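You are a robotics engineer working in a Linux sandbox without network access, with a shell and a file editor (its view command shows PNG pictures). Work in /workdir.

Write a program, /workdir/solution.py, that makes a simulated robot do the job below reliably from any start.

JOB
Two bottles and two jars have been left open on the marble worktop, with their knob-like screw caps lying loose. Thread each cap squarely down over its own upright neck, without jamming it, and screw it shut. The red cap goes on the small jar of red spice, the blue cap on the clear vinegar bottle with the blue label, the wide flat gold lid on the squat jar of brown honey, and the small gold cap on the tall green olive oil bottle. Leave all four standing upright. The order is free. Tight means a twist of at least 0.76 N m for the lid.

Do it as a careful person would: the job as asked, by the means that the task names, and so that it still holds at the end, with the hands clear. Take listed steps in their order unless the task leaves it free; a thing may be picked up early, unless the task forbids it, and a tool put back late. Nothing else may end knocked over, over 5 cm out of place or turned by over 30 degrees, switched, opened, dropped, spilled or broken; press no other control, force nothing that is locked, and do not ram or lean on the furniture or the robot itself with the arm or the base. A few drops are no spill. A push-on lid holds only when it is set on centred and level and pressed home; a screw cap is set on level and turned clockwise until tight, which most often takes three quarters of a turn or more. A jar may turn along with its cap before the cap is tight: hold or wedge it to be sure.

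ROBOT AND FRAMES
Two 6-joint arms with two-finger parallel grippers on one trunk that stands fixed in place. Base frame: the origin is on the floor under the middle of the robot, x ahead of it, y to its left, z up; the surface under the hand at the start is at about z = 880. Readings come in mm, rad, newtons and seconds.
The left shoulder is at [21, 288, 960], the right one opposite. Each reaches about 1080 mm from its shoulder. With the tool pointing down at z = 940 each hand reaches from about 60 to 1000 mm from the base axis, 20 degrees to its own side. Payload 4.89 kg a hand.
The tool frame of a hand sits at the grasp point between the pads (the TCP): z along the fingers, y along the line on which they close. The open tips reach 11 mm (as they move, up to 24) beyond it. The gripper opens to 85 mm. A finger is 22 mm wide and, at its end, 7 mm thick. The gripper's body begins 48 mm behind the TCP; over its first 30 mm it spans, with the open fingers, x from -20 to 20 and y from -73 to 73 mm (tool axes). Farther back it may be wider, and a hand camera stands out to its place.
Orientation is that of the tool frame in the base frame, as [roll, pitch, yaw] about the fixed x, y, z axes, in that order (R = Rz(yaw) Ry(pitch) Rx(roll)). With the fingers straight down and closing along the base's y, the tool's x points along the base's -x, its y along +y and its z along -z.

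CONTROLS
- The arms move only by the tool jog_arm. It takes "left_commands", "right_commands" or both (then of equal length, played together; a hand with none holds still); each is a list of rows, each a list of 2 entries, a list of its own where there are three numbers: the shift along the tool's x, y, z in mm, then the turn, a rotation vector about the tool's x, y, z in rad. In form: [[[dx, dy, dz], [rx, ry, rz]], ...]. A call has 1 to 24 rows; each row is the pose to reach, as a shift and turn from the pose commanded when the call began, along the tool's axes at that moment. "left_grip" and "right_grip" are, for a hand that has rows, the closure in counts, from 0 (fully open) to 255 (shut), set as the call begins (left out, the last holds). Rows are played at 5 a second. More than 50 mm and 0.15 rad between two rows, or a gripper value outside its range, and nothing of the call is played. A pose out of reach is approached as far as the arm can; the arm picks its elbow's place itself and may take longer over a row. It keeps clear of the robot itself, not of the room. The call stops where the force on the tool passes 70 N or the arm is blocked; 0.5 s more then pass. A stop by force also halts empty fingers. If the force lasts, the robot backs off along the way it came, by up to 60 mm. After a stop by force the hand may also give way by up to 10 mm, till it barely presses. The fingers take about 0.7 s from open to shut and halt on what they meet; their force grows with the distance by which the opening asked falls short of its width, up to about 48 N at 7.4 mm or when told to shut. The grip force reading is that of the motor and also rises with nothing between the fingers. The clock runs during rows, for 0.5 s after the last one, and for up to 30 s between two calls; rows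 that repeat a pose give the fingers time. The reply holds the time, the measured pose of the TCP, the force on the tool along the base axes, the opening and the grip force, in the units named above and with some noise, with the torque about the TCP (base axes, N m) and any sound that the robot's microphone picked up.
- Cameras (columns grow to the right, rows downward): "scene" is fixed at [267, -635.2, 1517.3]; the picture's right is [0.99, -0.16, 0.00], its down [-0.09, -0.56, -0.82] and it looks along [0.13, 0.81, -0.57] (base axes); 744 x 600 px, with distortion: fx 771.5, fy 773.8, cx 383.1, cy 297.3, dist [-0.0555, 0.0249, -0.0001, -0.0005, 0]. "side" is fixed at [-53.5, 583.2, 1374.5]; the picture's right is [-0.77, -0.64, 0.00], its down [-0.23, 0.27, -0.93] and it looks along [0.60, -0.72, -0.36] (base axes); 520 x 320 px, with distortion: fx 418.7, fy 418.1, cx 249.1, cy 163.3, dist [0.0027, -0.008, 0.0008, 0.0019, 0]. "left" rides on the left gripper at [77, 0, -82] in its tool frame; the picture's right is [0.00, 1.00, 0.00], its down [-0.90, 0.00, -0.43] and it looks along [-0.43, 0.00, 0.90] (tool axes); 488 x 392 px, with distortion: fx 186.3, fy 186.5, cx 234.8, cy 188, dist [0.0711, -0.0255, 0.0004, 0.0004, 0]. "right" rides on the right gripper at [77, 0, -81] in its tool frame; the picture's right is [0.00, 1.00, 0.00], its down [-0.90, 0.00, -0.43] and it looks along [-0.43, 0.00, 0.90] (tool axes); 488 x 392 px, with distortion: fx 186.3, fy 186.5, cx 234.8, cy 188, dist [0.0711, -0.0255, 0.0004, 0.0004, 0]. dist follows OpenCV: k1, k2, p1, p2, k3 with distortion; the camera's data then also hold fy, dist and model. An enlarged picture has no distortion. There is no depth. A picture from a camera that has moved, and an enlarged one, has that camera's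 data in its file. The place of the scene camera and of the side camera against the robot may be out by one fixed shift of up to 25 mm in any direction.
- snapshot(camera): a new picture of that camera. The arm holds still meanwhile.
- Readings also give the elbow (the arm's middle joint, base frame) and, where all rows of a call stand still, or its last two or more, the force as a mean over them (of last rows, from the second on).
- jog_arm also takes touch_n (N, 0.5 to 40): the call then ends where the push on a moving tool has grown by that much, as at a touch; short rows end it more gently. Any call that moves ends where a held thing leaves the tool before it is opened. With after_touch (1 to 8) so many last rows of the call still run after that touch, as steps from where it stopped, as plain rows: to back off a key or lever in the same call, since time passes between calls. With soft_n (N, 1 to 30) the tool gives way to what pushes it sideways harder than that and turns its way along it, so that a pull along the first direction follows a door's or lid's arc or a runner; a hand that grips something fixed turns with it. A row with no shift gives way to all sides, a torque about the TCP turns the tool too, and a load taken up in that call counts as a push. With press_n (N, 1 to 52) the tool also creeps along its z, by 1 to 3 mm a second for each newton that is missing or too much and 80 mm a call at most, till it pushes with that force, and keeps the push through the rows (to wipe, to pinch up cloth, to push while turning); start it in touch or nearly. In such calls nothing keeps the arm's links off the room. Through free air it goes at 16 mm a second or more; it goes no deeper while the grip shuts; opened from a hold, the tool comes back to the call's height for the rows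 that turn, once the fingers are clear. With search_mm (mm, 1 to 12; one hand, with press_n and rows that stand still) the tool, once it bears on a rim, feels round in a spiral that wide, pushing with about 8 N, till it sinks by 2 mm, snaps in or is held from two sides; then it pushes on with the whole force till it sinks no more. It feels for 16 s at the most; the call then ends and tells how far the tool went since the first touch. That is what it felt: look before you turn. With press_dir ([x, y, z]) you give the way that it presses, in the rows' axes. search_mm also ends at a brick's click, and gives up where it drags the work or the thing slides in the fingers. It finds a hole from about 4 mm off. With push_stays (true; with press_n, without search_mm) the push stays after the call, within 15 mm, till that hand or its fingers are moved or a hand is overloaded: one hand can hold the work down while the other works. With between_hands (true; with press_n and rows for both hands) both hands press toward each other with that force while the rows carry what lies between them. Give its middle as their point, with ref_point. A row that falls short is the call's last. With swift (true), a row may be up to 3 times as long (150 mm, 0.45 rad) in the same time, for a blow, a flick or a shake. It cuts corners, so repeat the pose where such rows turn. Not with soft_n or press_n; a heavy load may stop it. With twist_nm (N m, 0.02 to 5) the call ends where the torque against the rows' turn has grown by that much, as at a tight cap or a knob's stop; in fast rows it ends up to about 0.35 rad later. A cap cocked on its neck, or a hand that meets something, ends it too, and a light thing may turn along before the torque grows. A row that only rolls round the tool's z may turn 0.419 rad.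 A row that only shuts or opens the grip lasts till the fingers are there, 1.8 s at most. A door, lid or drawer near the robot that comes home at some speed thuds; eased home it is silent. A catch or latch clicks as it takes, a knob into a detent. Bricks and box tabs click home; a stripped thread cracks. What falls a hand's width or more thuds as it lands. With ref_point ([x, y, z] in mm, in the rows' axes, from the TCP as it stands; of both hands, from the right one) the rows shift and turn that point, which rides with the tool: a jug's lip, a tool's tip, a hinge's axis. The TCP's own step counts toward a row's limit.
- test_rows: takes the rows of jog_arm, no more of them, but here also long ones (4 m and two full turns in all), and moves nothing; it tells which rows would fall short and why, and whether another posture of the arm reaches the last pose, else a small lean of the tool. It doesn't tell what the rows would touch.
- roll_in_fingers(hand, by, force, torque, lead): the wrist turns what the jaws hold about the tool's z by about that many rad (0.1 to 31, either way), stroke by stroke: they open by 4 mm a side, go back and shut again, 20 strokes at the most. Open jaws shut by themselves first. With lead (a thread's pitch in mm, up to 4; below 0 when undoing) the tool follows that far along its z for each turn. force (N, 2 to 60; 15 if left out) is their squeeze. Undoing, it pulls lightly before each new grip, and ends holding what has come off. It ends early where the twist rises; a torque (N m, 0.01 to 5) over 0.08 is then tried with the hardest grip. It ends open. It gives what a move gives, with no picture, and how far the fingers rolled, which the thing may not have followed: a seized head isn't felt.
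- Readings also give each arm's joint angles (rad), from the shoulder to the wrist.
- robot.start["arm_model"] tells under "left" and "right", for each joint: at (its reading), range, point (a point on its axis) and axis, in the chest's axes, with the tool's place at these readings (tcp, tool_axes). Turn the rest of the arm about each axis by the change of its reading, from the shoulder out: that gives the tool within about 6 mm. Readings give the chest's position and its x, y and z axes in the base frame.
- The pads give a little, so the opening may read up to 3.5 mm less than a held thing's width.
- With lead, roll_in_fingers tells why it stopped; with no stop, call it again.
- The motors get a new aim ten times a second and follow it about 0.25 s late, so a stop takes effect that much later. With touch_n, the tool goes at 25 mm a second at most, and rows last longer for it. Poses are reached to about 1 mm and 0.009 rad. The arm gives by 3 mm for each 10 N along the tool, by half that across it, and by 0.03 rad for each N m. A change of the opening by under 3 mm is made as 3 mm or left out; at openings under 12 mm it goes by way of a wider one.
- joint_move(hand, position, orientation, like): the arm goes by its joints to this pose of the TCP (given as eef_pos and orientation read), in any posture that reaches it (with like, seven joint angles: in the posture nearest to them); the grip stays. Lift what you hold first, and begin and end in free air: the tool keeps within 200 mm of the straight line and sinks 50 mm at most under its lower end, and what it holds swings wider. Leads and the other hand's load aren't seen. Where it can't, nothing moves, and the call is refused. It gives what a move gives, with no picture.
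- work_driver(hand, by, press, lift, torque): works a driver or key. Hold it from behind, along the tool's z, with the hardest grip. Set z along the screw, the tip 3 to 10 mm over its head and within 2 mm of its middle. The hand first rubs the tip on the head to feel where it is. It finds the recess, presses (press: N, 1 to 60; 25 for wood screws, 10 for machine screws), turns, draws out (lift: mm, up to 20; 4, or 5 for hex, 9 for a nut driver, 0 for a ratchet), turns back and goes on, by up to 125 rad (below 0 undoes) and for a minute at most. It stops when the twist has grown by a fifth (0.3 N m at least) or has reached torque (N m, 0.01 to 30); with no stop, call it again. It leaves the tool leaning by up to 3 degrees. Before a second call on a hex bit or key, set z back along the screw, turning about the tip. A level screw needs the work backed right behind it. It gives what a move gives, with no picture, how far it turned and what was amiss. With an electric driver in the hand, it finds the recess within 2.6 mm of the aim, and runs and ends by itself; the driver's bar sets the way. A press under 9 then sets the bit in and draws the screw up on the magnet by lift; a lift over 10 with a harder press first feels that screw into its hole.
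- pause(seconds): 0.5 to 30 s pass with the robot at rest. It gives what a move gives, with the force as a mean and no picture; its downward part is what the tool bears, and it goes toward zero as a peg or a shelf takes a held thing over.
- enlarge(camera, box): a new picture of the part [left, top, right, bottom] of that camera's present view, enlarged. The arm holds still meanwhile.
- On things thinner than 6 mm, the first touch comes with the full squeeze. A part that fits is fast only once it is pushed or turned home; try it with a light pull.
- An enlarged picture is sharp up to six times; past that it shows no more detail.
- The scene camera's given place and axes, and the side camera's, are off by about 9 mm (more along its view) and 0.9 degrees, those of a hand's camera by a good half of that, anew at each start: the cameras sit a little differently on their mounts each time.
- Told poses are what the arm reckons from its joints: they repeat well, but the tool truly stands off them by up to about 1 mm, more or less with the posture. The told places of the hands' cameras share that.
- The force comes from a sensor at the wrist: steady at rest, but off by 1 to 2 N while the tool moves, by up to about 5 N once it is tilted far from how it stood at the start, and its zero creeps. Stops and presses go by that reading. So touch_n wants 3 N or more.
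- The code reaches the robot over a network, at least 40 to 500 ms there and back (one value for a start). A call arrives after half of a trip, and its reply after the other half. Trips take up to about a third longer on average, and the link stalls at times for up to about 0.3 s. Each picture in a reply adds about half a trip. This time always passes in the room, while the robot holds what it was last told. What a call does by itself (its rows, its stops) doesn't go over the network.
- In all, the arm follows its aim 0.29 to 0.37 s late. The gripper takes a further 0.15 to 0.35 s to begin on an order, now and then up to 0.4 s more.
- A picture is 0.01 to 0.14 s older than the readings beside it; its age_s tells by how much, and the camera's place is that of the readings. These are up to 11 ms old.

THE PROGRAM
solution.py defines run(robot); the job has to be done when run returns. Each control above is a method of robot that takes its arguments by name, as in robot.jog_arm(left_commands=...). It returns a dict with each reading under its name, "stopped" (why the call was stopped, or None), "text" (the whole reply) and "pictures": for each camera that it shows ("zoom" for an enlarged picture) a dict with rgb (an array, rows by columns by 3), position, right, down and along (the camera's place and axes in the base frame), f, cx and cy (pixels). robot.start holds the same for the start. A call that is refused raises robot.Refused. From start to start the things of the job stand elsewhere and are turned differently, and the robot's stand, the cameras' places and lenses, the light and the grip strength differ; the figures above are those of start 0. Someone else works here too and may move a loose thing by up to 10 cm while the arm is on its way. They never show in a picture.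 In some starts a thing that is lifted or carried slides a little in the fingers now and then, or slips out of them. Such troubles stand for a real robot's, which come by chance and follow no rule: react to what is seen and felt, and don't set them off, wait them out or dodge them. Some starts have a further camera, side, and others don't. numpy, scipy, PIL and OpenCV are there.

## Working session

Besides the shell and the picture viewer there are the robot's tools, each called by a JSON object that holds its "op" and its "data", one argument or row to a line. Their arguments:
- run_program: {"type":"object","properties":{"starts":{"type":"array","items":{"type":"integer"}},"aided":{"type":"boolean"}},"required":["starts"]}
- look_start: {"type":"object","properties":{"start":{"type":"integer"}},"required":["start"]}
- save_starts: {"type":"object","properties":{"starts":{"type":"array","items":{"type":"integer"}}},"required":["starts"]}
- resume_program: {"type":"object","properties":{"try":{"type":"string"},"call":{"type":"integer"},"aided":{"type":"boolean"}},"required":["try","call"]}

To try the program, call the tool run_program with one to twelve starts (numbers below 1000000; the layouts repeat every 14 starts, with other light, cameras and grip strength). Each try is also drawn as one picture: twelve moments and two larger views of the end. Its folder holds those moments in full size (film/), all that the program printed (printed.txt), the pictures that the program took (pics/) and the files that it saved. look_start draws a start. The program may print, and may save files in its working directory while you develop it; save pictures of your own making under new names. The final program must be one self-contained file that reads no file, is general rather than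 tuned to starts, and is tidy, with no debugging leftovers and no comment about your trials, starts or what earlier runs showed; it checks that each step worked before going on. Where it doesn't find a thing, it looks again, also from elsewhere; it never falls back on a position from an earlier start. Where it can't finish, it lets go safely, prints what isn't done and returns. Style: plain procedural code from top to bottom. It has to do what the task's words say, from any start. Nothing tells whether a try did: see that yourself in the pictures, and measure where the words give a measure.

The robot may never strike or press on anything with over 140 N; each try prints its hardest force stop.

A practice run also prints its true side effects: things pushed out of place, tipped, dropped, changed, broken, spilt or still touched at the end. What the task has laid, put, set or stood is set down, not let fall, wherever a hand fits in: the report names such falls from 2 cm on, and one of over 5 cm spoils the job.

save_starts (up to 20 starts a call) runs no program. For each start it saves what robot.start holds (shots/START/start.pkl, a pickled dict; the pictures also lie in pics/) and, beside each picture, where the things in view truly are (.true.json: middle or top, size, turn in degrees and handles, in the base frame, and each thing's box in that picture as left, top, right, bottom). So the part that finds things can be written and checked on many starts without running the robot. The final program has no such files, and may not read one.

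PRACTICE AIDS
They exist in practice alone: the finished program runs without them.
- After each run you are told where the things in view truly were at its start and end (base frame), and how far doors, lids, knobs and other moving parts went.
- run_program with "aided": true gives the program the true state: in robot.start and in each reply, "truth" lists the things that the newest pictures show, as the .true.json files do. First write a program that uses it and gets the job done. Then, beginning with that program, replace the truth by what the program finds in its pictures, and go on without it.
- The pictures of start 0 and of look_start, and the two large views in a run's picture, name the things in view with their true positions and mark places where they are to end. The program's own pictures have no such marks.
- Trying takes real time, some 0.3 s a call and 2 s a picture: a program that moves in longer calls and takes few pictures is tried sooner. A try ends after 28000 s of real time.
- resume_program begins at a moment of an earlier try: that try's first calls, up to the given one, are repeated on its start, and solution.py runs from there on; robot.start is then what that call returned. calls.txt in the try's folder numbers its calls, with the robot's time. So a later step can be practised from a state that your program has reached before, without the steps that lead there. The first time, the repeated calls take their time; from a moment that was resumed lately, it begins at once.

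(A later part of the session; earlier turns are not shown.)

```bash
cd /workdir/dev; ls; wc -l src/*.py; cat src/a_head.py src/b_geom.py src/c_move.py
```

```text
base.py
brief.py
build.sh
caplooks.pkl
dbg.py
det.py
e1.py
e2.py
e3.py
e4.py
e5.py
e6.py
e7.py
e8.py
e9.py
ed.py
fake.py
h1.py
h2.py
kin.py
lg.sh
m_caps.png
m_lost.png
mk.sh
mot0.py
plan0.py
sheet.py
slides.py
src
src_017
src_019
src_028
src_pre_restructure
t1.py
t10.py
t11.py
t12.py
t13.py
t14.py
t15.py
t16.py
t17.py
t18.py
t2.py
t3.py
t4.py
t5.py
t6.py
t7.py
t8.py
t9.py
v2.py
vis.py
x1.py
x2.py
x3.py
x4.py
x5.py
   64 src/a_head.py
  134 src/b_geom.py
  229 src/c_move.py
  256 src/d_see.py
  219 src/e_plan.py
  109 src/f_look.py
  388 src/g_steps.py
 1399 total
"""Screw four loose caps onto their bottles and jars.

Each cap is first set on its neck from above; then one hand holds the vessel from the side and the other turns the cap.
Lengths are in mm and angles in rad, in the base frame; heights in the tables are above the worktop.
"""
import itertools

import cv2
import numpy as np
from scipy.optimize import least_squares
from scipy.signal import fftconvolve
from scipy.spatial.distance import cdist
from scipy.spatial.transform import Rotation

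# outline: (radius, height) of stacked cylinders; rings: radii of the round edges seen from above;
# patches: (height, radius, share) of discs in which at least that share shows the thing's colour.
VESSELS = {
    'vinegar bottle': dict(cap='blue cap', width=66, height=233, outline=[(33, 160), (26, 185), (17, 233)],
                           grips=(75, 100, 125), rings=(9, 17), colour='blue', patches=[(213, 20, 0.1)]),
    'spice jar': dict(cap='red cap', width=43, height=100, outline=[(22, 82), (19, 100)],
                      grips=(48, 56), rings=(11, 19), colour='red', patches=[(50, 16, 0.6), (80, 16, 0.6)]),
    'oil bottle': dict(cap='small gold cap', width=62, height=288, outline=[(40, 210), (28, 228), (16, 288)],
                       grips=(90, 125, 160), rings=(9, 17), colour='green',
                       patches=[(120, 28, 0.3), (200, 28, 0.3)]),
    'honey jar': dict(cap='gold lid', width=70, height=96, outline=[(35, 78), (29, 96)],
                      grips=(48, 56), rings=(19, 30), colour='brown', patches=[(50, 24, 0.6), (80, 24, 0.6)]),
}
# depth: how far a cap's lower edge ends under the rim; twist: what it is tightened to (N m);
# firm: the least twist that will do where the pads slip on a narrow cap before that.
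CAPS = {
    'blue cap': dict(width=32, height=18, depth=14, rings=(12, 19), colour='blue', twist=0.82, firm=0.4),
    'red cap': dict(width=39, height=18, depth=14, rings=(15, 22), colour='red', twist=0.82, firm=0.45),
    'gold lid': dict(width=60, height=14, depth=11, rings=(22, 33), colour='gold', twist=1.1, firm=0.85),
    'small gold cap': dict(width=33, height=20, depth=16, rings=(12, 19), colour='gold', twist=0.82, firm=0.4),
}
THINGS = {**VESSELS, **CAPS}
WORKTOP = 880.0
FREE_DEPTH = 200
HIGH = 330
ROUNDS = 26
LEAN = np.pi / 4

HANDS = ('left', 'right')
OTHER = {'left': 'right', 'right': 'left'}
SIDE = {'left': 1, 'right': -1}
UP = np.array([0.0, 0.0, 1.0])
DOWN = np.diag([-1.0, 1.0, -1.0])
STILL = [[0, 0, 0], [0, 0, 0]]

# The left arm; the right one is its mirror image.
ARM_FOOT = np.array([60.0, 420.0, 960.0])
JOINT_LOW = np.array([-2.9, -1.6, 0.25, -1.1, -2.85, -2.98])
JOINT_HIGH = np.array([2.9, 1.9, 2.8, 4.7, 2.85, 2.98])
RESTS = np.array([[swivel, -0.27, 1.3, 1.03, np.pi / 2, swivel] for swivel in (-0.75, -0.4, -0.07, 0.25)])
ASIDE = RESTS[0]
GIVING = np.array([0.27, -0.08, 1.9, 1.56, -0.82, 0])
ROLLS, ROLL_STEP, STROKE = 42, 0.14, 21
MAST = (-70, 0, 40, 2000)
FINGER_BALLS = 46
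SHOULDER_BULGE = 32
CAMERA_PLACE = np.array([77.0, 0.0, -81.0])
CAMERA_AXES = Rotation.from_euler('zy', [np.pi / 2, -0.4445]).as_matrix()


# ---------------------------------------------------------------- the robot's shape

def turn(axis, angle):
    return Rotation.from_euler(axis, angle).as_matrix()


def forward(hand, q):
    """For rows of joint angles: the tool's places and axes, and balls that cover the arm."""
    q1, q2, q3, q4, q5, q6 = np.atleast_2d(q).T[:, :, None]
    out = np.hstack([np.cos(q1), -np.sin(q1), 0 * q1])
    side = np.cross(UP, out)
    shoulder = ARM_FOOT - 138 * side
    upper_end = shoulder + 425 * (np.sin(q2) * out + np.cos(q2) * UP)
    elbow = upper_end + 131 * side
    wrist1 = elbow + 392 * (np.sin(q2 + q3) * out + np.cos(q2 + q3) * UP)
    wrist2 = wrist1 - 127 * side
    pitch = q2 + q3 - q4
    link = np.cos(pitch) * out - np.sin(pitch) * UP
    wrist3 = wrist2 + 100 * link
    z = -np.cos(q5) * side - np.sin(q5) * np.cross(link, side)
    x = -np.cos(q6) * link + np.sin(q6) * np.cross(z, link)
    rods = [(shoulder + 138 * side, shoulder, 56, 3), (shoulder, upper_end, 56, 8),
            (upper_end - 15 * side, elbow + 10 * side, 64, 3), (elbow, wrist1, 46, 9),
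            (wrist1 + 20 * side, wrist2, 46, 4), (wrist2 - 20 * link, wrist3, 46, 4),
            (wrist3 - 20 * z, wrist3 + 115 * z, 42, 6)]
    centres = np.concatenate([np.linspace(a, b, n, axis=1) for a, b, _, n in rods], 1)
    radii = np.concatenate([np.full(n, r) for _, _, r, n in rods])
    mirror = np.array([1, SIDE[hand], 1])
    axes = np.stack([x * mirror, np.cross(z * mirror, x * mirror), z * mirror], -1)
    return (wrist3 + 242 * z) * mirror, axes, centres * mirror, radii


def inverse(hand, places, axes, flip=1):
    """Joint angles for tool poses, with the wrist bent one way or the other; nan where out of reach."""
    mirror = np.array([1, SIDE[hand], 1])
    places = np.atleast_2d(places) * mirror
    axes = np.broadcast_to(axes, (len(places), 3, 3))
    x, z = axes[:, :, 0] * mirror, axes[:, :, 2] * mirror
    wrist3 = places - 242 * z - ARM_FOOT
    with np.errstate(invalid='ignore'):
        q1 = -np.arctan2(wrist3[:, 1], wrist3[:, 0]) - np.arcsin(134 / np.hypot(wrist3[:, 0], wrist3[:, 1]))
        out = np.stack([np.cos(q1), -np.sin(q1), 0 * q1], -1)
        q5 = flip * np.arccos(-np.vecdot(z, np.cross(UP, out)))
        pitch = np.arctan2(-flip * np.vecdot(z, out), -flip * z[:, 2])
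        link = np.cos(pitch)[:, None] * out - np.sin(pitch)[:, None] * UP
        wrist2 = wrist3 - 100 * link
        reach, rise = np.vecdot(wrist2, out), wrist2[:, 2]
        q3 = np.arccos((reach ** 2 + rise ** 2 - 425 ** 2 - 392 ** 2) / (2 * 425 * 392))
    q2 = np.arctan2(reach, rise) - np.arctan2(392 * np.sin(q3), 425 + 392 * np.cos(q3))
    q4 = (q2 + q3 - pitch + 1.3) % (2 * np.pi) - 1.3
    q6 = np.arctan2(np.vecdot(x, np.cross(z, link)), -np.vecdot(x, link))
    q = np.stack([q1, q2, q3, q4, q5, q6], -1)
    q[~np.all((q > JOINT_LOW) & (q < JOINT_HIGH), -1) | (np.abs(q5) < 0.3)] = np.nan
    return q


def tip_reach(gap):
    """How far the finger tips reach beyond the TCP at this opening."""
    return np.sqrt(57 ** 2 - (gap / 2 - 6) ** 2) - 32.6


def hand_balls(gap):
    """Balls (x, y, z, radius) in the tool frame that cover the fingers, then the body and the camera."""
    half, tip = gap / 2, tip_reach(gap)
    fingers, body = [], [(79, 0, -96, 22), (55, 0, -112, 10)]
    for s in (-1, 1):
        fingers += [(x, s * (half + 3.5), tip - 3.5, 4) for x in (-8, 0, 8)]
        fingers += [(x, s * (half + 6.5), tip - d, 7) for x in (-5, 5) for d in (12, 23, 34)]
        for x in (-10, 10):
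            fingers += [(x, s * y, z, 11) for y, z in np.linspace([half + 21, tip - 50], [58, -60 - 0.28 * gap], 4)]
            fingers += [(x, s * y, z, 11) for y, z in np.linspace([half + 8, tip - 47], [16, -64], 3)]
        body += [(0, s * 12, -67, 21), (0, s * 26, -83, 20), (-43, s * 6, -91, 13), (-43, s * 6, -107, 13)]
    body += [(26 * np.cos(a), 26 * np.sin(a), -110, 14) for a in np.arange(8) * np.pi / 4]
    return np.array(fingers + body)


def arm_balls(hand, q, gap):
    """Centres (poses x balls x 3) and radii of the balls that cover a hand and then its arm."""
    places, axes, centres, radii = forward(hand, q)
    balls = hand_balls(gap)
    hand_centres = places[:, None] + balls[:, :3] @ axes.transpose(0, 2, 1)
    return np.concatenate([hand_centres, centres], 1), np.concatenate([balls[:, 3], radii])


def posts_of(state, names):
    """Upright cylinders (x, y, radius, top) that cover these things."""
    posts = []
    for name in names:
        thing = THINGS[name]
        outline = thing.get('outline', [(thing['width'] / 2, thing['height'])])
        if name in state['capped']:
            outline = outline + [(CAPS[thing['cap']]['width'] / 2, thing['height'] + 8)]
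        posts += [(*state['place'][name], radius, state['table'] + top) for radius, top in outline]
    return posts


def posts_around(state, but=()):
    return posts_of(state, [name for name in state['place'] if name not in but]) + [MAST]


def gap_to_posts(balls, posts):
    """For each pose, the least distance between the balls and the posts; -inf for one out of reach."""
    centres, radii = balls
    gaps = np.full(centres.shape[:-1], np.inf)
    for x, y, radius, top in posts:
        beside = np.hypot(centres[..., 0] - x, centres[..., 1] - y) - radius
        above = centres[..., 2] - top
        outside = np.hypot(np.maximum(beside, 0), np.maximum(above, 0))
        gaps = np.minimum(gaps, outside + np.minimum(np.maximum(beside, above), 0) - radii)
    return np.nan_to_num(gaps.min(-1), nan=-np.inf)


def gap_to_level(balls, near_x, z):
    """For each pose, how far the balls keep out of the space beyond near_x and under z."""
    centres, radii = balls
    return (np.maximum(near_x - centres[..., 0], centres[..., 2] - z) - radii).min(-1)


def gap_to_arm(balls, other):
    """For each pose, the least distance between the balls and those of the other arm in one pose."""
    centres, radii = balls
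    gaps = (cdist(centres.reshape(-1, 3), other[0][0]) - other[1]).min(-1).reshape(centres.shape[:-1]) - radii
    return np.nan_to_num(gaps.min(-1), nan=-np.inf)


def gap_to_own_arm(balls):
    """For each pose, the least distance from a hand and its last link to its own shoulder, upper arm and forearm."""
    centres, radii = balls
    hand, arm = np.r_[:len(radii) - 37, -6:0], np.r_[-37:-14]
    gaps = np.linalg.norm(centres[:, hand, None] - centres[:, None, arm], axis=-1) - radii[hand, None] - radii[arm]
    gaps[..., :3] -= SHOULDER_BULGE
    return gaps.min((1, 2))


# ---------------------------------------------------------------- moving

def pose_of(state, hand):
    now = state['now']
    return np.array(now[hand + '_eef_pos'], float), turn('xyz', now[hand + '_orientation'])


def joints_of(state, hand):
    return np.delete(np.array(state['now'][hand + '_joint angles'], float), 2)


def opening_of(state, hand):
    return float(np.clip(state['now'][hand + '_finger_gap'], 0, 85))


def torque_of(state, hand):
    return np.array(state['now'][hand + '_wrist_torque'], float)


def standing_balls(state, hand):
    return arm_balls(hand, joints_of(state, hand), opening_of(state, hand))


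def room_for(state, hand, q, but=(), gap=None):
    """For each row of joint angles, the distance to the things and to the other arm, now and when it holds."""
    balls = arm_balls(hand, q, opening_of(state, hand) if gap is None else gap)
    others = [standing_balls(state, OTHER[hand])]
    if state['hold'] and state['hold']['capper'] == hand:
        others.append(arm_balls(OTHER[hand], state['hold']['way'][0], opening_of(state, OTHER[hand])))
    return np.min([gap_to_posts(balls, posts_around(state, but))] + [gap_to_arm(balls, other) for other in others], 0)


def row_to(start, place, axes):
    return [(start[1].T @ (place - start[0])).tolist(), Rotation.from_matrix(start[1].T @ axes).as_rotvec().tolist()]


def check_load(state):
    for hand, cap in list(state['carried'].items()):
        if opening_of(state, hand) < CAPS[cap]['width'] - 5:
            del state['carried'][hand]
            raise RuntimeError(f'the {cap} has slipped out of the fingers')


def play(state, paths, **options):
    """Run each hand through its list of poses. Returns why the robot stopped early, or None."""
    count = max(len(poses) for poses in paths.values())
    paths = {hand: poses + poses[-1:] * (count - len(poses)) for hand, poses in paths.items()}
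    for first in range(0, count, 21):
        rows = {hand + '_commands': [row_to(state['aim'][hand], *pose) for pose in poses[first:first + 21]]
                for hand, poses in paths.items()}
        state['now'] = now = state['robot'].jog_arm(**rows, **options)
        short = 'out of reach' in now['text']
        for hand, poses in paths.items():
            state['aim'][hand] = poses[first:first + 21][-1]
            if now['stopped'] or short or 'press_n' in options:
                place, axes = pose_of(state, hand)
                load = now[hand + '_force'][2] if 'press_n' in options else 0
                state['aim'][hand] = (place - 0.3 * load * UP, axes)
        check_load(state)
        if short:
            raise RuntimeError('an arm fell short of its pose')
        if now['stopped']:
            return now['stopped']
    return None


def line(start, end, step=45.0, swivel=0.14):
    """Poses along a straight line, no more than a step or a swivel apart."""
    spin = Rotation.from_matrix(start[1].T @ end[1]).as_rotvec()
    count = int(max(np.linalg.norm(end[0] - start[0]) / step, np.linalg.norm(spin) / swivel)) + 1
    return [(start[0] + (end[0] - start[0]) * t, start[1] @ Rotation.from_rotvec(spin * t).as_matrix())
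            for t in np.arange(1, count + 1) / count]


def glide(state, hand, place, axes, step=45.0, **options):
    """Move straight to a pose. Only with touch_n may the move be stopped; then it tells so."""
    poses = line(state['aim'][hand], (place, axes), step)
    stopped = play(state, {hand: poses + poses[-1:]}, **options)
    if stopped and 'touch_n' not in options:
        raise RuntimeError(f'the {hand} hand was stopped on its way')
    return stopped


def rise(state, hand, height):
    """Go straight up to a height over the worktop."""
    place, axes = state['aim'][hand]
    if place[2] < state['table'] + height:
        glide(state, hand, np.append(place[:2], state['table'] + height), axes, 20)


def settle(state, hand, place, axes):
    """Take out what is left between the measured pose and the wanted one."""
    for _ in range(3):
        measured = pose_of(state, hand)
        shift, spin = row_to(measured, place, axes)
        if np.linalg.norm(shift) < 0.6 and np.linalg.norm(spin[:2]) < 0.007:
            break
        state['aim'][hand] = measured
        glide(state, hand, place, axes)
    state['aim'][hand] = (place, axes)


def counts(gap):
    return int(np.clip(255 * (1 - gap / 85), 0, 255))


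def grip(state, hand, gap):
    play(state, {hand: [state['aim'][hand]]}, **{hand + '_grip': counts(gap)})
    return opening_of(state, hand)


def crossing(hand, start, end, step=45):
    """Poses along a straight line, with the hand rolled the way round that the last joint allows."""
    ends = np.vstack([inverse(hand, *start), inverse(hand, *end)])
    if np.isnan(ends).any():
        raise RuntimeError(f'the {hand} hand cannot reach its pose')
    turns = Rotation.from_matrix(forward(hand, np.linspace(*ends, 21))[1])
    spin = 20 * (turns[:-1].inv() * turns[1:]).magnitude().max()
    count = int(max(np.linalg.norm(end[0] - start[0]) / step, spin / 0.135)) + 2
    axes = forward(hand, np.linspace(*ends, count))[1]
    return list(zip(np.linspace(start[0], end[0], count)[1:], axes[1:]))


def way_to(state, hand, place, axes, but):
    """Poses that take a hand that points down up as far as needed, across, and down; none if there is no such way."""
    start = state['aim'][hand]
    ends = np.vstack([inverse(hand, *start), inverse(hand, place, axes)])
    near = np.linalg.norm(place[:2] - start[0][:2]) < 15 and np.abs(axes - start[1]).max() < 0.2
    if not near and max(start[1][2, 2], axes[2, 2]) > -0.97:
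        return []
    margin = min(room_for(state, hand, ends, but).min() - 3, 25) if near else 25
    step = 20 if hand in state['carried'] else 45
    for height in state['table'] + np.arange(0 if near else 100, 460, 20):
        over_start, over_end = [(np.append(p[:2], max(p[2], height)), a) for p, a in (start, (place, axes))]
        if np.isnan(inverse(hand, *over_start)).any() or np.isnan(inverse(hand, *over_end)).any():
            break
        across = crossing(hand, over_start, over_end, step)
        dense = [pose for a, b in zip([over_start] + across, across) for pose in line(a, b, 15, 0.1)]
        if room_for(state, hand, inverse(hand, *map(np.array, zip(*dense))), but).min() >= margin:
            up = line(start, over_start, step) + [over_start] if height > start[0][2] else []
            down = [over_end] + line(over_end, (place, axes), 0.8 * step) if height > place[2] else []
            return up + across + down + [(place, axes)] * 2
    return []


def travel(state, hand, place, axes, but=(), gap=None):
    """Take a hand that points down to a pose; where it has no straight way, the arm swings across high up."""
    poses = way_to(state, hand, place, axes, but)
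    if not poses:
        rise(state, hand, HIGH)
        swing(state, hand, inverse(hand, np.append(place[:2], max(place[2], state['table'] + HIGH)), axes)[0])
        poses = way_to(state, hand, place, axes, but)
    if not poses:
        raise RuntimeError(f'there is no clear way for the {hand} hand')
    if play(state, {hand: poses}, **({} if gap is None else {hand + '_grip': counts(gap)})):
        raise RuntimeError(f'the {hand} hand was stopped on its way')


def swing_route(state, hand, start, goal, other):
    """Joint waypoints that keep an arm high over the worktop and clear of the things and the other arm, if any."""
    posts, gap = posts_around(state), opening_of(state, hand) if hand in state['carried'] else 85
    margin = min(25, gap_to_posts(arm_balls(hand, [start, goal], gap), posts).min() - 2)

    def clear(a, b, spacing=0.04):
        if a[4] * b[4] < 0 and abs(b[4] - a[4]) < 0.7 * np.abs(b - a).max():
            return False
        balls = arm_balls(hand, np.linspace(a, b, 2 + int(np.abs(b - a).max() / spacing)), gap)
        return (gap_to_level(balls, 230, state['table'] + 170).min() > 0 and gap_to_posts(balls, posts).min() > margin
                and gap_to_own_arm(balls).min() > 5 and gap_to_arm(balls, other).min() > 30)

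    if clear(start, goal):
        return [start, goal]
    random = np.random.default_rng(state['round'])
    for spread in np.linspace(0.15, 1.2, 1500 if clear(start, start) and clear(goal, goal) else 0):
        shares = np.sort(random.uniform(0.1, 0.9, (random.integers(1, 3), 1)), 0)
        vias = start + shares * (goal - start) + spread * random.normal(size=(len(shares), 6)) * [.6, .6, .6, 1, 1, 1]
        route = [start, *vias, goal]
        if np.all((vias > JOINT_LOW) & (vias < JOINT_HIGH)) and np.abs(vias[:, 4]).min() > 0.3:
            if all(clear(a, b, spacing) for spacing in (0.4, 0.04) for a, b in zip(route, route[1:])):
                return route
    return []


def legs_of(route):
    """Waypoints close together along a route; a wrist that bends over does so in one short leg."""
    waypoints = []
    for a, b in zip(route, route[1:]):
        cuts = [0, 1]
        if a[4] * b[4] < 0:
            cuts = sorted(cuts + [(bend - a[4]) / (b[4] - a[4]) for bend in (-0.29, 0.29)])
        for low, high in zip(cuts, cuts[1:]):
            shares = np.linspace(low, high, 2 + int(np.abs(b - a).max() * (high - low) / 0.7))[1:]
            waypoints += [a + (b - a) * share for share in shares]
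    return [q for q in waypoints if abs(q[4]) > 0.28]


def swing(state, hand, goal):
    """Move an arm by its joints to any posture high over the worktop."""
    if np.isnan(goal).any():
        raise RuntimeError(f'the {hand} hand cannot reach its pose')
    start, other = joints_of(state, hand), standing_balls(state, OTHER[hand])
    route = swing_route(state, hand, start, goal, other) or swing_route(state, hand, goal, start, other)[::-1]
    if not route:
        raise RuntimeError(f'there is no clear way for the {hand} arm')
    for q in legs_of(route):
        places, axes = forward(hand, q)[:2]
        state['now'] = state['robot'].joint_move(
            hand=hand, position=places[0].tolist(), like=np.insert(q, 2, 0).tolist(),
            orientation=Rotation.from_matrix(axes[0]).as_euler('xyz').tolist())
        state['aim'][hand] = (places[0], axes[0])
        if state['now']['stopped'] or np.abs(joints_of(state, hand) - q).max() > 0.3:
            state['aim'][hand] = pose_of(state, hand)
            check_load(state)
            raise RuntimeError(f'the {hand} arm was stopped on its way')


def points_down(state, hand):
    return joints_of(state, hand)[4] > 0 and pose_of(state, hand)[1][2, 2] < -0.65


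def rest(state, hand, posture=ASIDE):
    """Take an arm out of the way, high on its own side."""
    places, axes = forward(hand, posture)[:2]
    if not points_down(state, hand):
        swing(state, hand, posture)
    elif np.abs(joints_of(state, hand) - posture).max() > 0.03:
        travel(state, hand, places[0], axes[0])
```

```bash
cd /workdir/dev; cat src/d_see.py
```

```text
# ---------------------------------------------------------------- seeing

def picture(state, hand, zoom, middle):
    """An enlarged picture round a direction (tool axes), with the camera's place as seen from the TCP."""
    whole = state['robot'].start['pictures'][hand]
    height, width = whole['rgb'].shape[:2]
    ray = np.asarray(middle, float) @ CAMERA_AXES
    half = np.array([width, height]) / (2 * zoom)
    centre = np.clip(whole['f'] * ray[:2] / ray[2] + [whole['cx'], whole['cy']], half, [width, height] - half)
    box = np.concatenate([centre - half, centre + half])
    view = dict(state['robot'].enlarge(camera=hand, box=box.tolist())['pictures']['zoom'])
    view['axes'] = Rotation.from_matrix(np.column_stack([view['right'], view['down'], view['along']])).as_matrix()
    view['position'] = pose_of(state, hand)[0] + view['axes'] @ CAMERA_AXES.T @ CAMERA_PLACE
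    view['hand'] = hand
    return view


def mounted(view, mount):
    """The camera's true place and axes, given how it sits on its mount (shift and turn)."""
    return view['position'] + view['axes'] @ mount[:3], view['axes'] @ Rotation.from_rotvec(mount[3:6]).as_matrix()


def project(view, mount, points):
    centre, axes = mounted(view, mount)
    local = (points - centre) @ axes
    return view['f'] * local[..., :2] / np.maximum(local[..., 2:], 1e-3) + [view['cx'], view['cy']]


def unproject(view, mount, pixels, z):
    centre, axes = mounted(view, mount)
    rays = (pixels - [view['cx'], view['cy']]) / view['f'] @ axes[:, :2].T + axes[:, 2]
    return centre + rays * (z - centre[2]) / rays[..., 2:]


def seen_from_above(view, mount, image, xs, ys, z):
    """An image of this view laid onto the level z; nan outside the picture and where the fingers may be."""
    image = image.astype(np.float32)
    image[max(int(view['cy'] + 0.12 * view['f']), 0):] = np.nan
    points = np.stack(np.broadcast_arrays(xs[:, None], ys[None, :], z), -1)
    pixels = np.clip(project(view, mount, points), -9, 9999).astype(np.float32)
    return cv2.remap(image, pixels, None, cv2.INTER_LINEAR, borderValue=(np.nan,) * 4)


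def matches(a, b, reach, half=14):
    """Rows (i, j in a, i, j in b) of patches of grain that two maps share."""
    found = []
    margin = half + reach
    for i, j in itertools.product(*(range(margin, n - margin, 16) for n in a.shape)):
        window = np.s_[i - half:i + half + 1, j - half:j + half + 1]
        if not (np.isfinite(a[i, j] + b[i, j]) and 0.004 < a[window].std() < 0.1 and np.isfinite(b[window]).all()):
            continue
        around = np.nan_to_num(b[i - margin:i + margin + 1, j - margin:j + margin + 1])
        score = cv2.matchTemplate(around, a[window], cv2.TM_CCOEFF_NORMED)
        u, v = np.unravel_index(score.argmax(), score.shape)
        if score[u, v] > 0.65 and 0 < u < 2 * reach and 0 < v < 2 * reach:
            s = score[u - 1:u + 2, v - 1:v + 2]
            mixed = (s[0, 2] + s[2, 0] - s[2, 2] - s[0, 0]) / 4
            bend = [[2 * s[1, 1] - s[2, 1] - s[0, 1], mixed], [mixed, 2 * s[1, 1] - s[1, 2] - s[1, 0]]]
            if np.linalg.eigvalsh(bend)[0] > 0.02:
                du, dv = np.linalg.solve(bend, [(s[2, 1] - s[0, 1]) / 2, (s[1, 2] - s[1, 0]) / 2])
                found.append([i, j, i + u + du - reach, j + v + dv - reach])
    return np.reshape(found, (-1, 4))


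def fit_mount(views):
    """The camera's shift and turn on its mount, and the worktop's rise, that make the marble's grain agree."""
    cell = 1.5
    xs, ys = np.arange(180, 850, cell), np.arange(-700, 700, cell)
    spread = np.array([6, 6, 6, 0.01, 0.01, 0.01, 3])
    mount = np.zeros(7)
    for reach, scales in ((30, (4, 1)), (5, (0.7,))):
        z = WORKTOP + mount[6]
        grains = []
        for view in views:
            flat = seen_from_above(view, mount, np.log(view['rgb'].mean(2) + 10), xs, ys, z)
            grains.append(cv2.GaussianBlur(flat, (5, 5), 0.8) - cv2.GaussianBlur(flat, (17, 17), 4))
        pairs = []
        for i, j in itertools.combinations(range(len(views)), 2):
            found = matches(grains[i], grains[j], reach) * cell + [xs[0], ys[0]] * 2
            pairs.append([(views[k], project(views[k], mount, np.insert(ends, 2, z, axis=1)))
                          for k, ends in ((i, found[:, :2]), (j, found[:, 2:]))])

        def misfit(guess):
            ends = [[unproject(view, guess, pixels, WORKTOP + guess[6]) for view, pixels in pair] for pair in pairs]
            return np.concatenate([(a - b)[:, :2].ravel() for a, b in ends] + [guess / spread])

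        for scale in scales:
            fit = least_squares(misfit, mount, loss='cauchy', f_scale=scale, x_scale=spread)
            mount = fit.x
    return mount if np.sum(np.abs(fit.fun) < 1) > 200 else None


def ramp(x, zero, one):
    return np.clip((x - zero) / (one - zero), 0, 1)


def white_of(views):
    """The colour of the marble's brighter half, which stands for white."""
    pixels = np.concatenate([view['rgb'][::4, ::4].reshape(-1, 3) for view in views]).astype(float)
    return np.median(pixels[pixels.sum(1) >= np.median(pixels.sum(1))], 0)


def colour_map(view, colour):
    """How much each pixel looks like this colour, from 0 to 1."""
    balanced = cv2.GaussianBlur(view['rgb'], (3, 3), 0.7) / white_of([view])
    h, s, v = cv2.split(cv2.cvtColor(balanced.astype(np.float32), cv2.COLOR_RGB2HSV))
    middle, half, soft = {'red': (2, 14, 5), 'gold': (49, 10, 5), 'blue': (222, 16, 10), 'green': (105, 35, 12),
                          'brown': (5, 25, 20)}[colour]
    hue = ramp(np.abs((h - middle + 180) % 360 - 180), half + soft, half)
    if colour == 'red':
        return hue * ramp(s, 0.3, 0.5) * ramp(v, 0.45, 0.65)
    if colour == 'green':
        return hue * ramp(s, 0.08, 0.22) * ramp(v, 0.05, 0.15)
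    if colour == 'brown':
        return (0.3 + 0.7 * hue * ramp(s, 0.08, 0.25)) * ramp(v, 0.5, 0.3)
    return hue * (ramp(s, 0.25, 0.45) if colour == 'gold' else ramp(s, 0.12, 0.35)) * ramp(v, 0.2, 0.35)


def ring_kernel(inner, outer, cell):
    """Offsets from the middle as complex numbers, and which of them lie between two radii."""
    steps = np.arange(-int(outer / cell), int(outer / cell) + 1) * cell
    offsets = steps[:, None] + 1j * steps[None, :]
    return offsets, (np.abs(offsets) >= inner) & (np.abs(offsets) <= outer)


def edge_field(view, mount, xs, ys, z):
    """Edges on the level z as complex numbers: twice the angle of their normal, and a strength up to 1."""
    flat = cv2.GaussianBlur(seen_from_above(view, mount, np.log(view['rgb'] + 25.0), xs, ys, z), (5, 5), 1.1)
    along_x, along_y = np.nan_to_num(np.gradient(flat, axis=(0, 1)))
    field = ((along_x + 1j * along_y) ** 2).sum(2)
    return field / (np.abs(field) + 0.02 ** 2), np.isfinite(flat[..., 0])


def ring_search(state, views, xy, z, rings, reach, cell):
    """The place within reach of xy round which edges on the level z run in rings, and how well (up to 1)."""
    offsets, inside = ring_kernel(*rings, cell)
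    rim = len(offsets) // 2
    span = np.arange(-rim - int(reach / cell), rim + int(reach / cell) + 1) * cell
    fields, seen = zip(*(edge_field(view, state['mount'][view['hand']], xy[0] + span, xy[1] + span, z)
                         for view in views))
    field = np.sum(fields, 0)
    support = np.maximum(fftconvolve(np.sum(seen, 0), inside, 'valid'), inside.sum() * min(len(views), 2))
    score = fftconvolve(field, inside * np.exp(-2j * np.angle(offsets)), 'valid').real / support
    u, v = np.unravel_index(score.argmax(), score.shape)
    centre = complex(span[u + rim], span[v + rim])

    strong = np.abs(field) > 0.4
    points = (span[:, None] + 1j * span[None, :])[strong]
    normals = np.exp(0.5j * np.angle(field[strong]))
    across = np.column_stack([-normals.imag, normals.real])
    for tolerance in (3, 2, 1.5, 1, 1, 1):
        arms = points - centre
        miss = (arms * normals.conj()).imag
        weight = (np.abs(arms) > rings[0]) * (np.abs(arms) < rings[1]) * np.abs(field[strong]) ** 2
        weight = weight / (1 + (miss / tolerance) ** 2) ** 2
        centre += complex(*np.linalg.solve(across.T @ (across * weight[:, None]) + np.eye(2),
                                           across.T @ (weight * miss)))
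    return xy + [centre.real, centre.imag], score[u, v]


def looks_of(state, name):
    """What shows of a thing from above: its top's height, its ring radii, its colour and coloured patches."""
    thing = THINGS[name]
    if name in VESSELS and name not in state['capped']:
        return thing['height'] - 4, thing['rings'], thing['colour'], thing['patches']
    cap = CAPS[thing.get('cap', name)]
    top = thing['height'] + (3 if name in VESSELS else -3)
    return top, cap['rings'], cap['colour'], [(top, 0.45 * cap['width'], 0.7)]


def colour_score(state, views, name, xs, ys):
    """For a grid of places, how well all views agree that the thing's colour is there."""
    _, rings, colour, patches = looks_of(state, name)
    cell = xs[1] - xs[0]
    total, count = np.zeros((2, len(xs), len(ys)))
    for view in views:
        mask = cv2.GaussianBlur(colour_map(view, colour), (0, 0), view['f'] / 300)
        for height, radius, share in patches:
            flat = seen_from_above(view, state['mount'][view['hand']], mask, xs, ys, state['table'] + height)
            disc = ring_kernel(0, radius, cell)[1]
            seen = cv2.filter2D(np.isfinite(flat).astype(np.float32), -1, disc / disc.sum()) > 0.9
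            found = np.minimum(cv2.filter2D(np.nan_to_num(flat), -1, disc / disc.sum()) / share, 1)
            if name in CAPS:
                border = ring_kernel(rings[1] + 2, rings[1] + 10, cell)[1]
                found *= ramp(cv2.filter2D(np.nan_to_num(flat), -1, border / border.sum()), 0.6, 0.1)
            total += seen * np.log(np.maximum(found, 0) + 0.1) / len(patches)
            count += seen / len(patches)
    return np.exp((total + 0.5 * np.log(0.1)) / (count + 0.5))


def find(state, views, name, found):
    """Where a thing stands, by its colour and its round top, apart from those found already; or None."""
    xs, ys = np.arange(200, 720, 4.0), np.arange(-620, 560, 4.0)
    score = colour_score(state, views, name, xs, ys)
    if name in CAPS and 'front' in state:
        score[xs > state['front'] + FREE_DEPTH] = 0
    for other, xy in found.items():
        apart = (THINGS[name]['width'] + THINGS[other]['width']) / 2 - 8
        score[np.hypot(xs[:, None] - xy[0], ys - xy[1]) < apart] = 0
    top, rings = looks_of(state, name)[:2]
    candidates = []
    for _ in range(4):
        u, v = np.unravel_index(score.argmax(), score.shape)
        xy, roundness = ring_search(state, views, np.array([xs[u], ys[v]]), state['table'] + top, rings,
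                                    12 if name in CAPS else 24, 0.8)
        candidates.append(((score[u, v] - 0.1) * roundness, score[u, v], xy))
        score[np.hypot(xs[:, None] - xs[u], ys - ys[v]) < 30] = 0
    likeness, colourful, xy = max(candidates, key=lambda candidate: candidate[0])
    return xy if likeness > 0.028 and colourful > (0.18 if name in CAPS else 0.3) else None


def find_all(state, views):
    """The places of the vessels and of the caps that lie loose, and the names of those that don't show."""
    elsewhere = [VESSELS[name]['cap'] for name in state['capped']] + list(state['carried'].values())
    found, missing = {}, []
    for name in THINGS:
        if name not in elsewhere:
            xy = find(state, views, name, found)
            if xy is None:
                missing.append(name)
            else:
                found[name] = xy
    return found, missing


def squareness(state, view, xy):
    """The direction that the faces of the square bottle point in, from the edges of its shoulder."""
    offsets, inside = ring_kernel(26, 40, 0.5)
    span = offsets[:, 0].real
    field = edge_field(view, state['mount'][view['hand']], xy[0] + span, xy[1] + span, state['table'] + 200)[0]
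    return np.angle(np.sum(field[inside] ** 2)) / 4


def shades_of(state, view, cap, xy):
    """How a cap's colour changes from its middle to its edge, which tells its top from its open side."""
    rings = np.outer(np.linspace(0.05, 0.45, 17) * CAPS[cap]['width'], np.exp(2j * np.pi * np.arange(60) / 60))
    top = np.full(rings.shape, state['table'] + CAPS[cap]['height'])
    pixels = project(view, state['mount'][view['hand']], np.dstack([xy[0] + rings.real, xy[1] + rings.imag, top]))
    levels = np.log(np.median(cv2.remap(view['rgb'], pixels.astype(np.float32), None, cv2.INTER_LINEAR), 1) + 25.0)
    return levels - levels.mean(0)


def box_of(state, view, cap):
    """If a cap's colour shows as a rectangle, as it does on its side: its middle and the direction of its axis."""
    span, xy = np.arange(-45, 45, 0.5), state['place'][cap]
    flat = seen_from_above(view, state['mount'][view['hand']], colour_map(view, CAPS[cap]['colour']),
                           xy[0] + span, xy[1] + span, state['table'] + 0.6 * CAPS[cap]['width'])
    labels = cv2.connectedComponents((flat > 0.4).astype(np.uint8))[1]
    blob = np.argmax(np.bincount(labels[60:120, 60:120].ravel(), minlength=2)[1:]) + 1
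    points = (span[np.argwhere(labels == blob)] + xy).astype(np.float32)
    middle, sides, angle = cv2.minAreaRect(points)
    if 0.75 < max(sides) / CAPS[cap]['width'] < 1.15 and cv2.contourArea(cv2.convexHull(points)) > 0.86 * np.prod(sides):
        return np.array(middle), np.radians(angle + 90 * (sides[0] > sides[1]))
    return None, None
```

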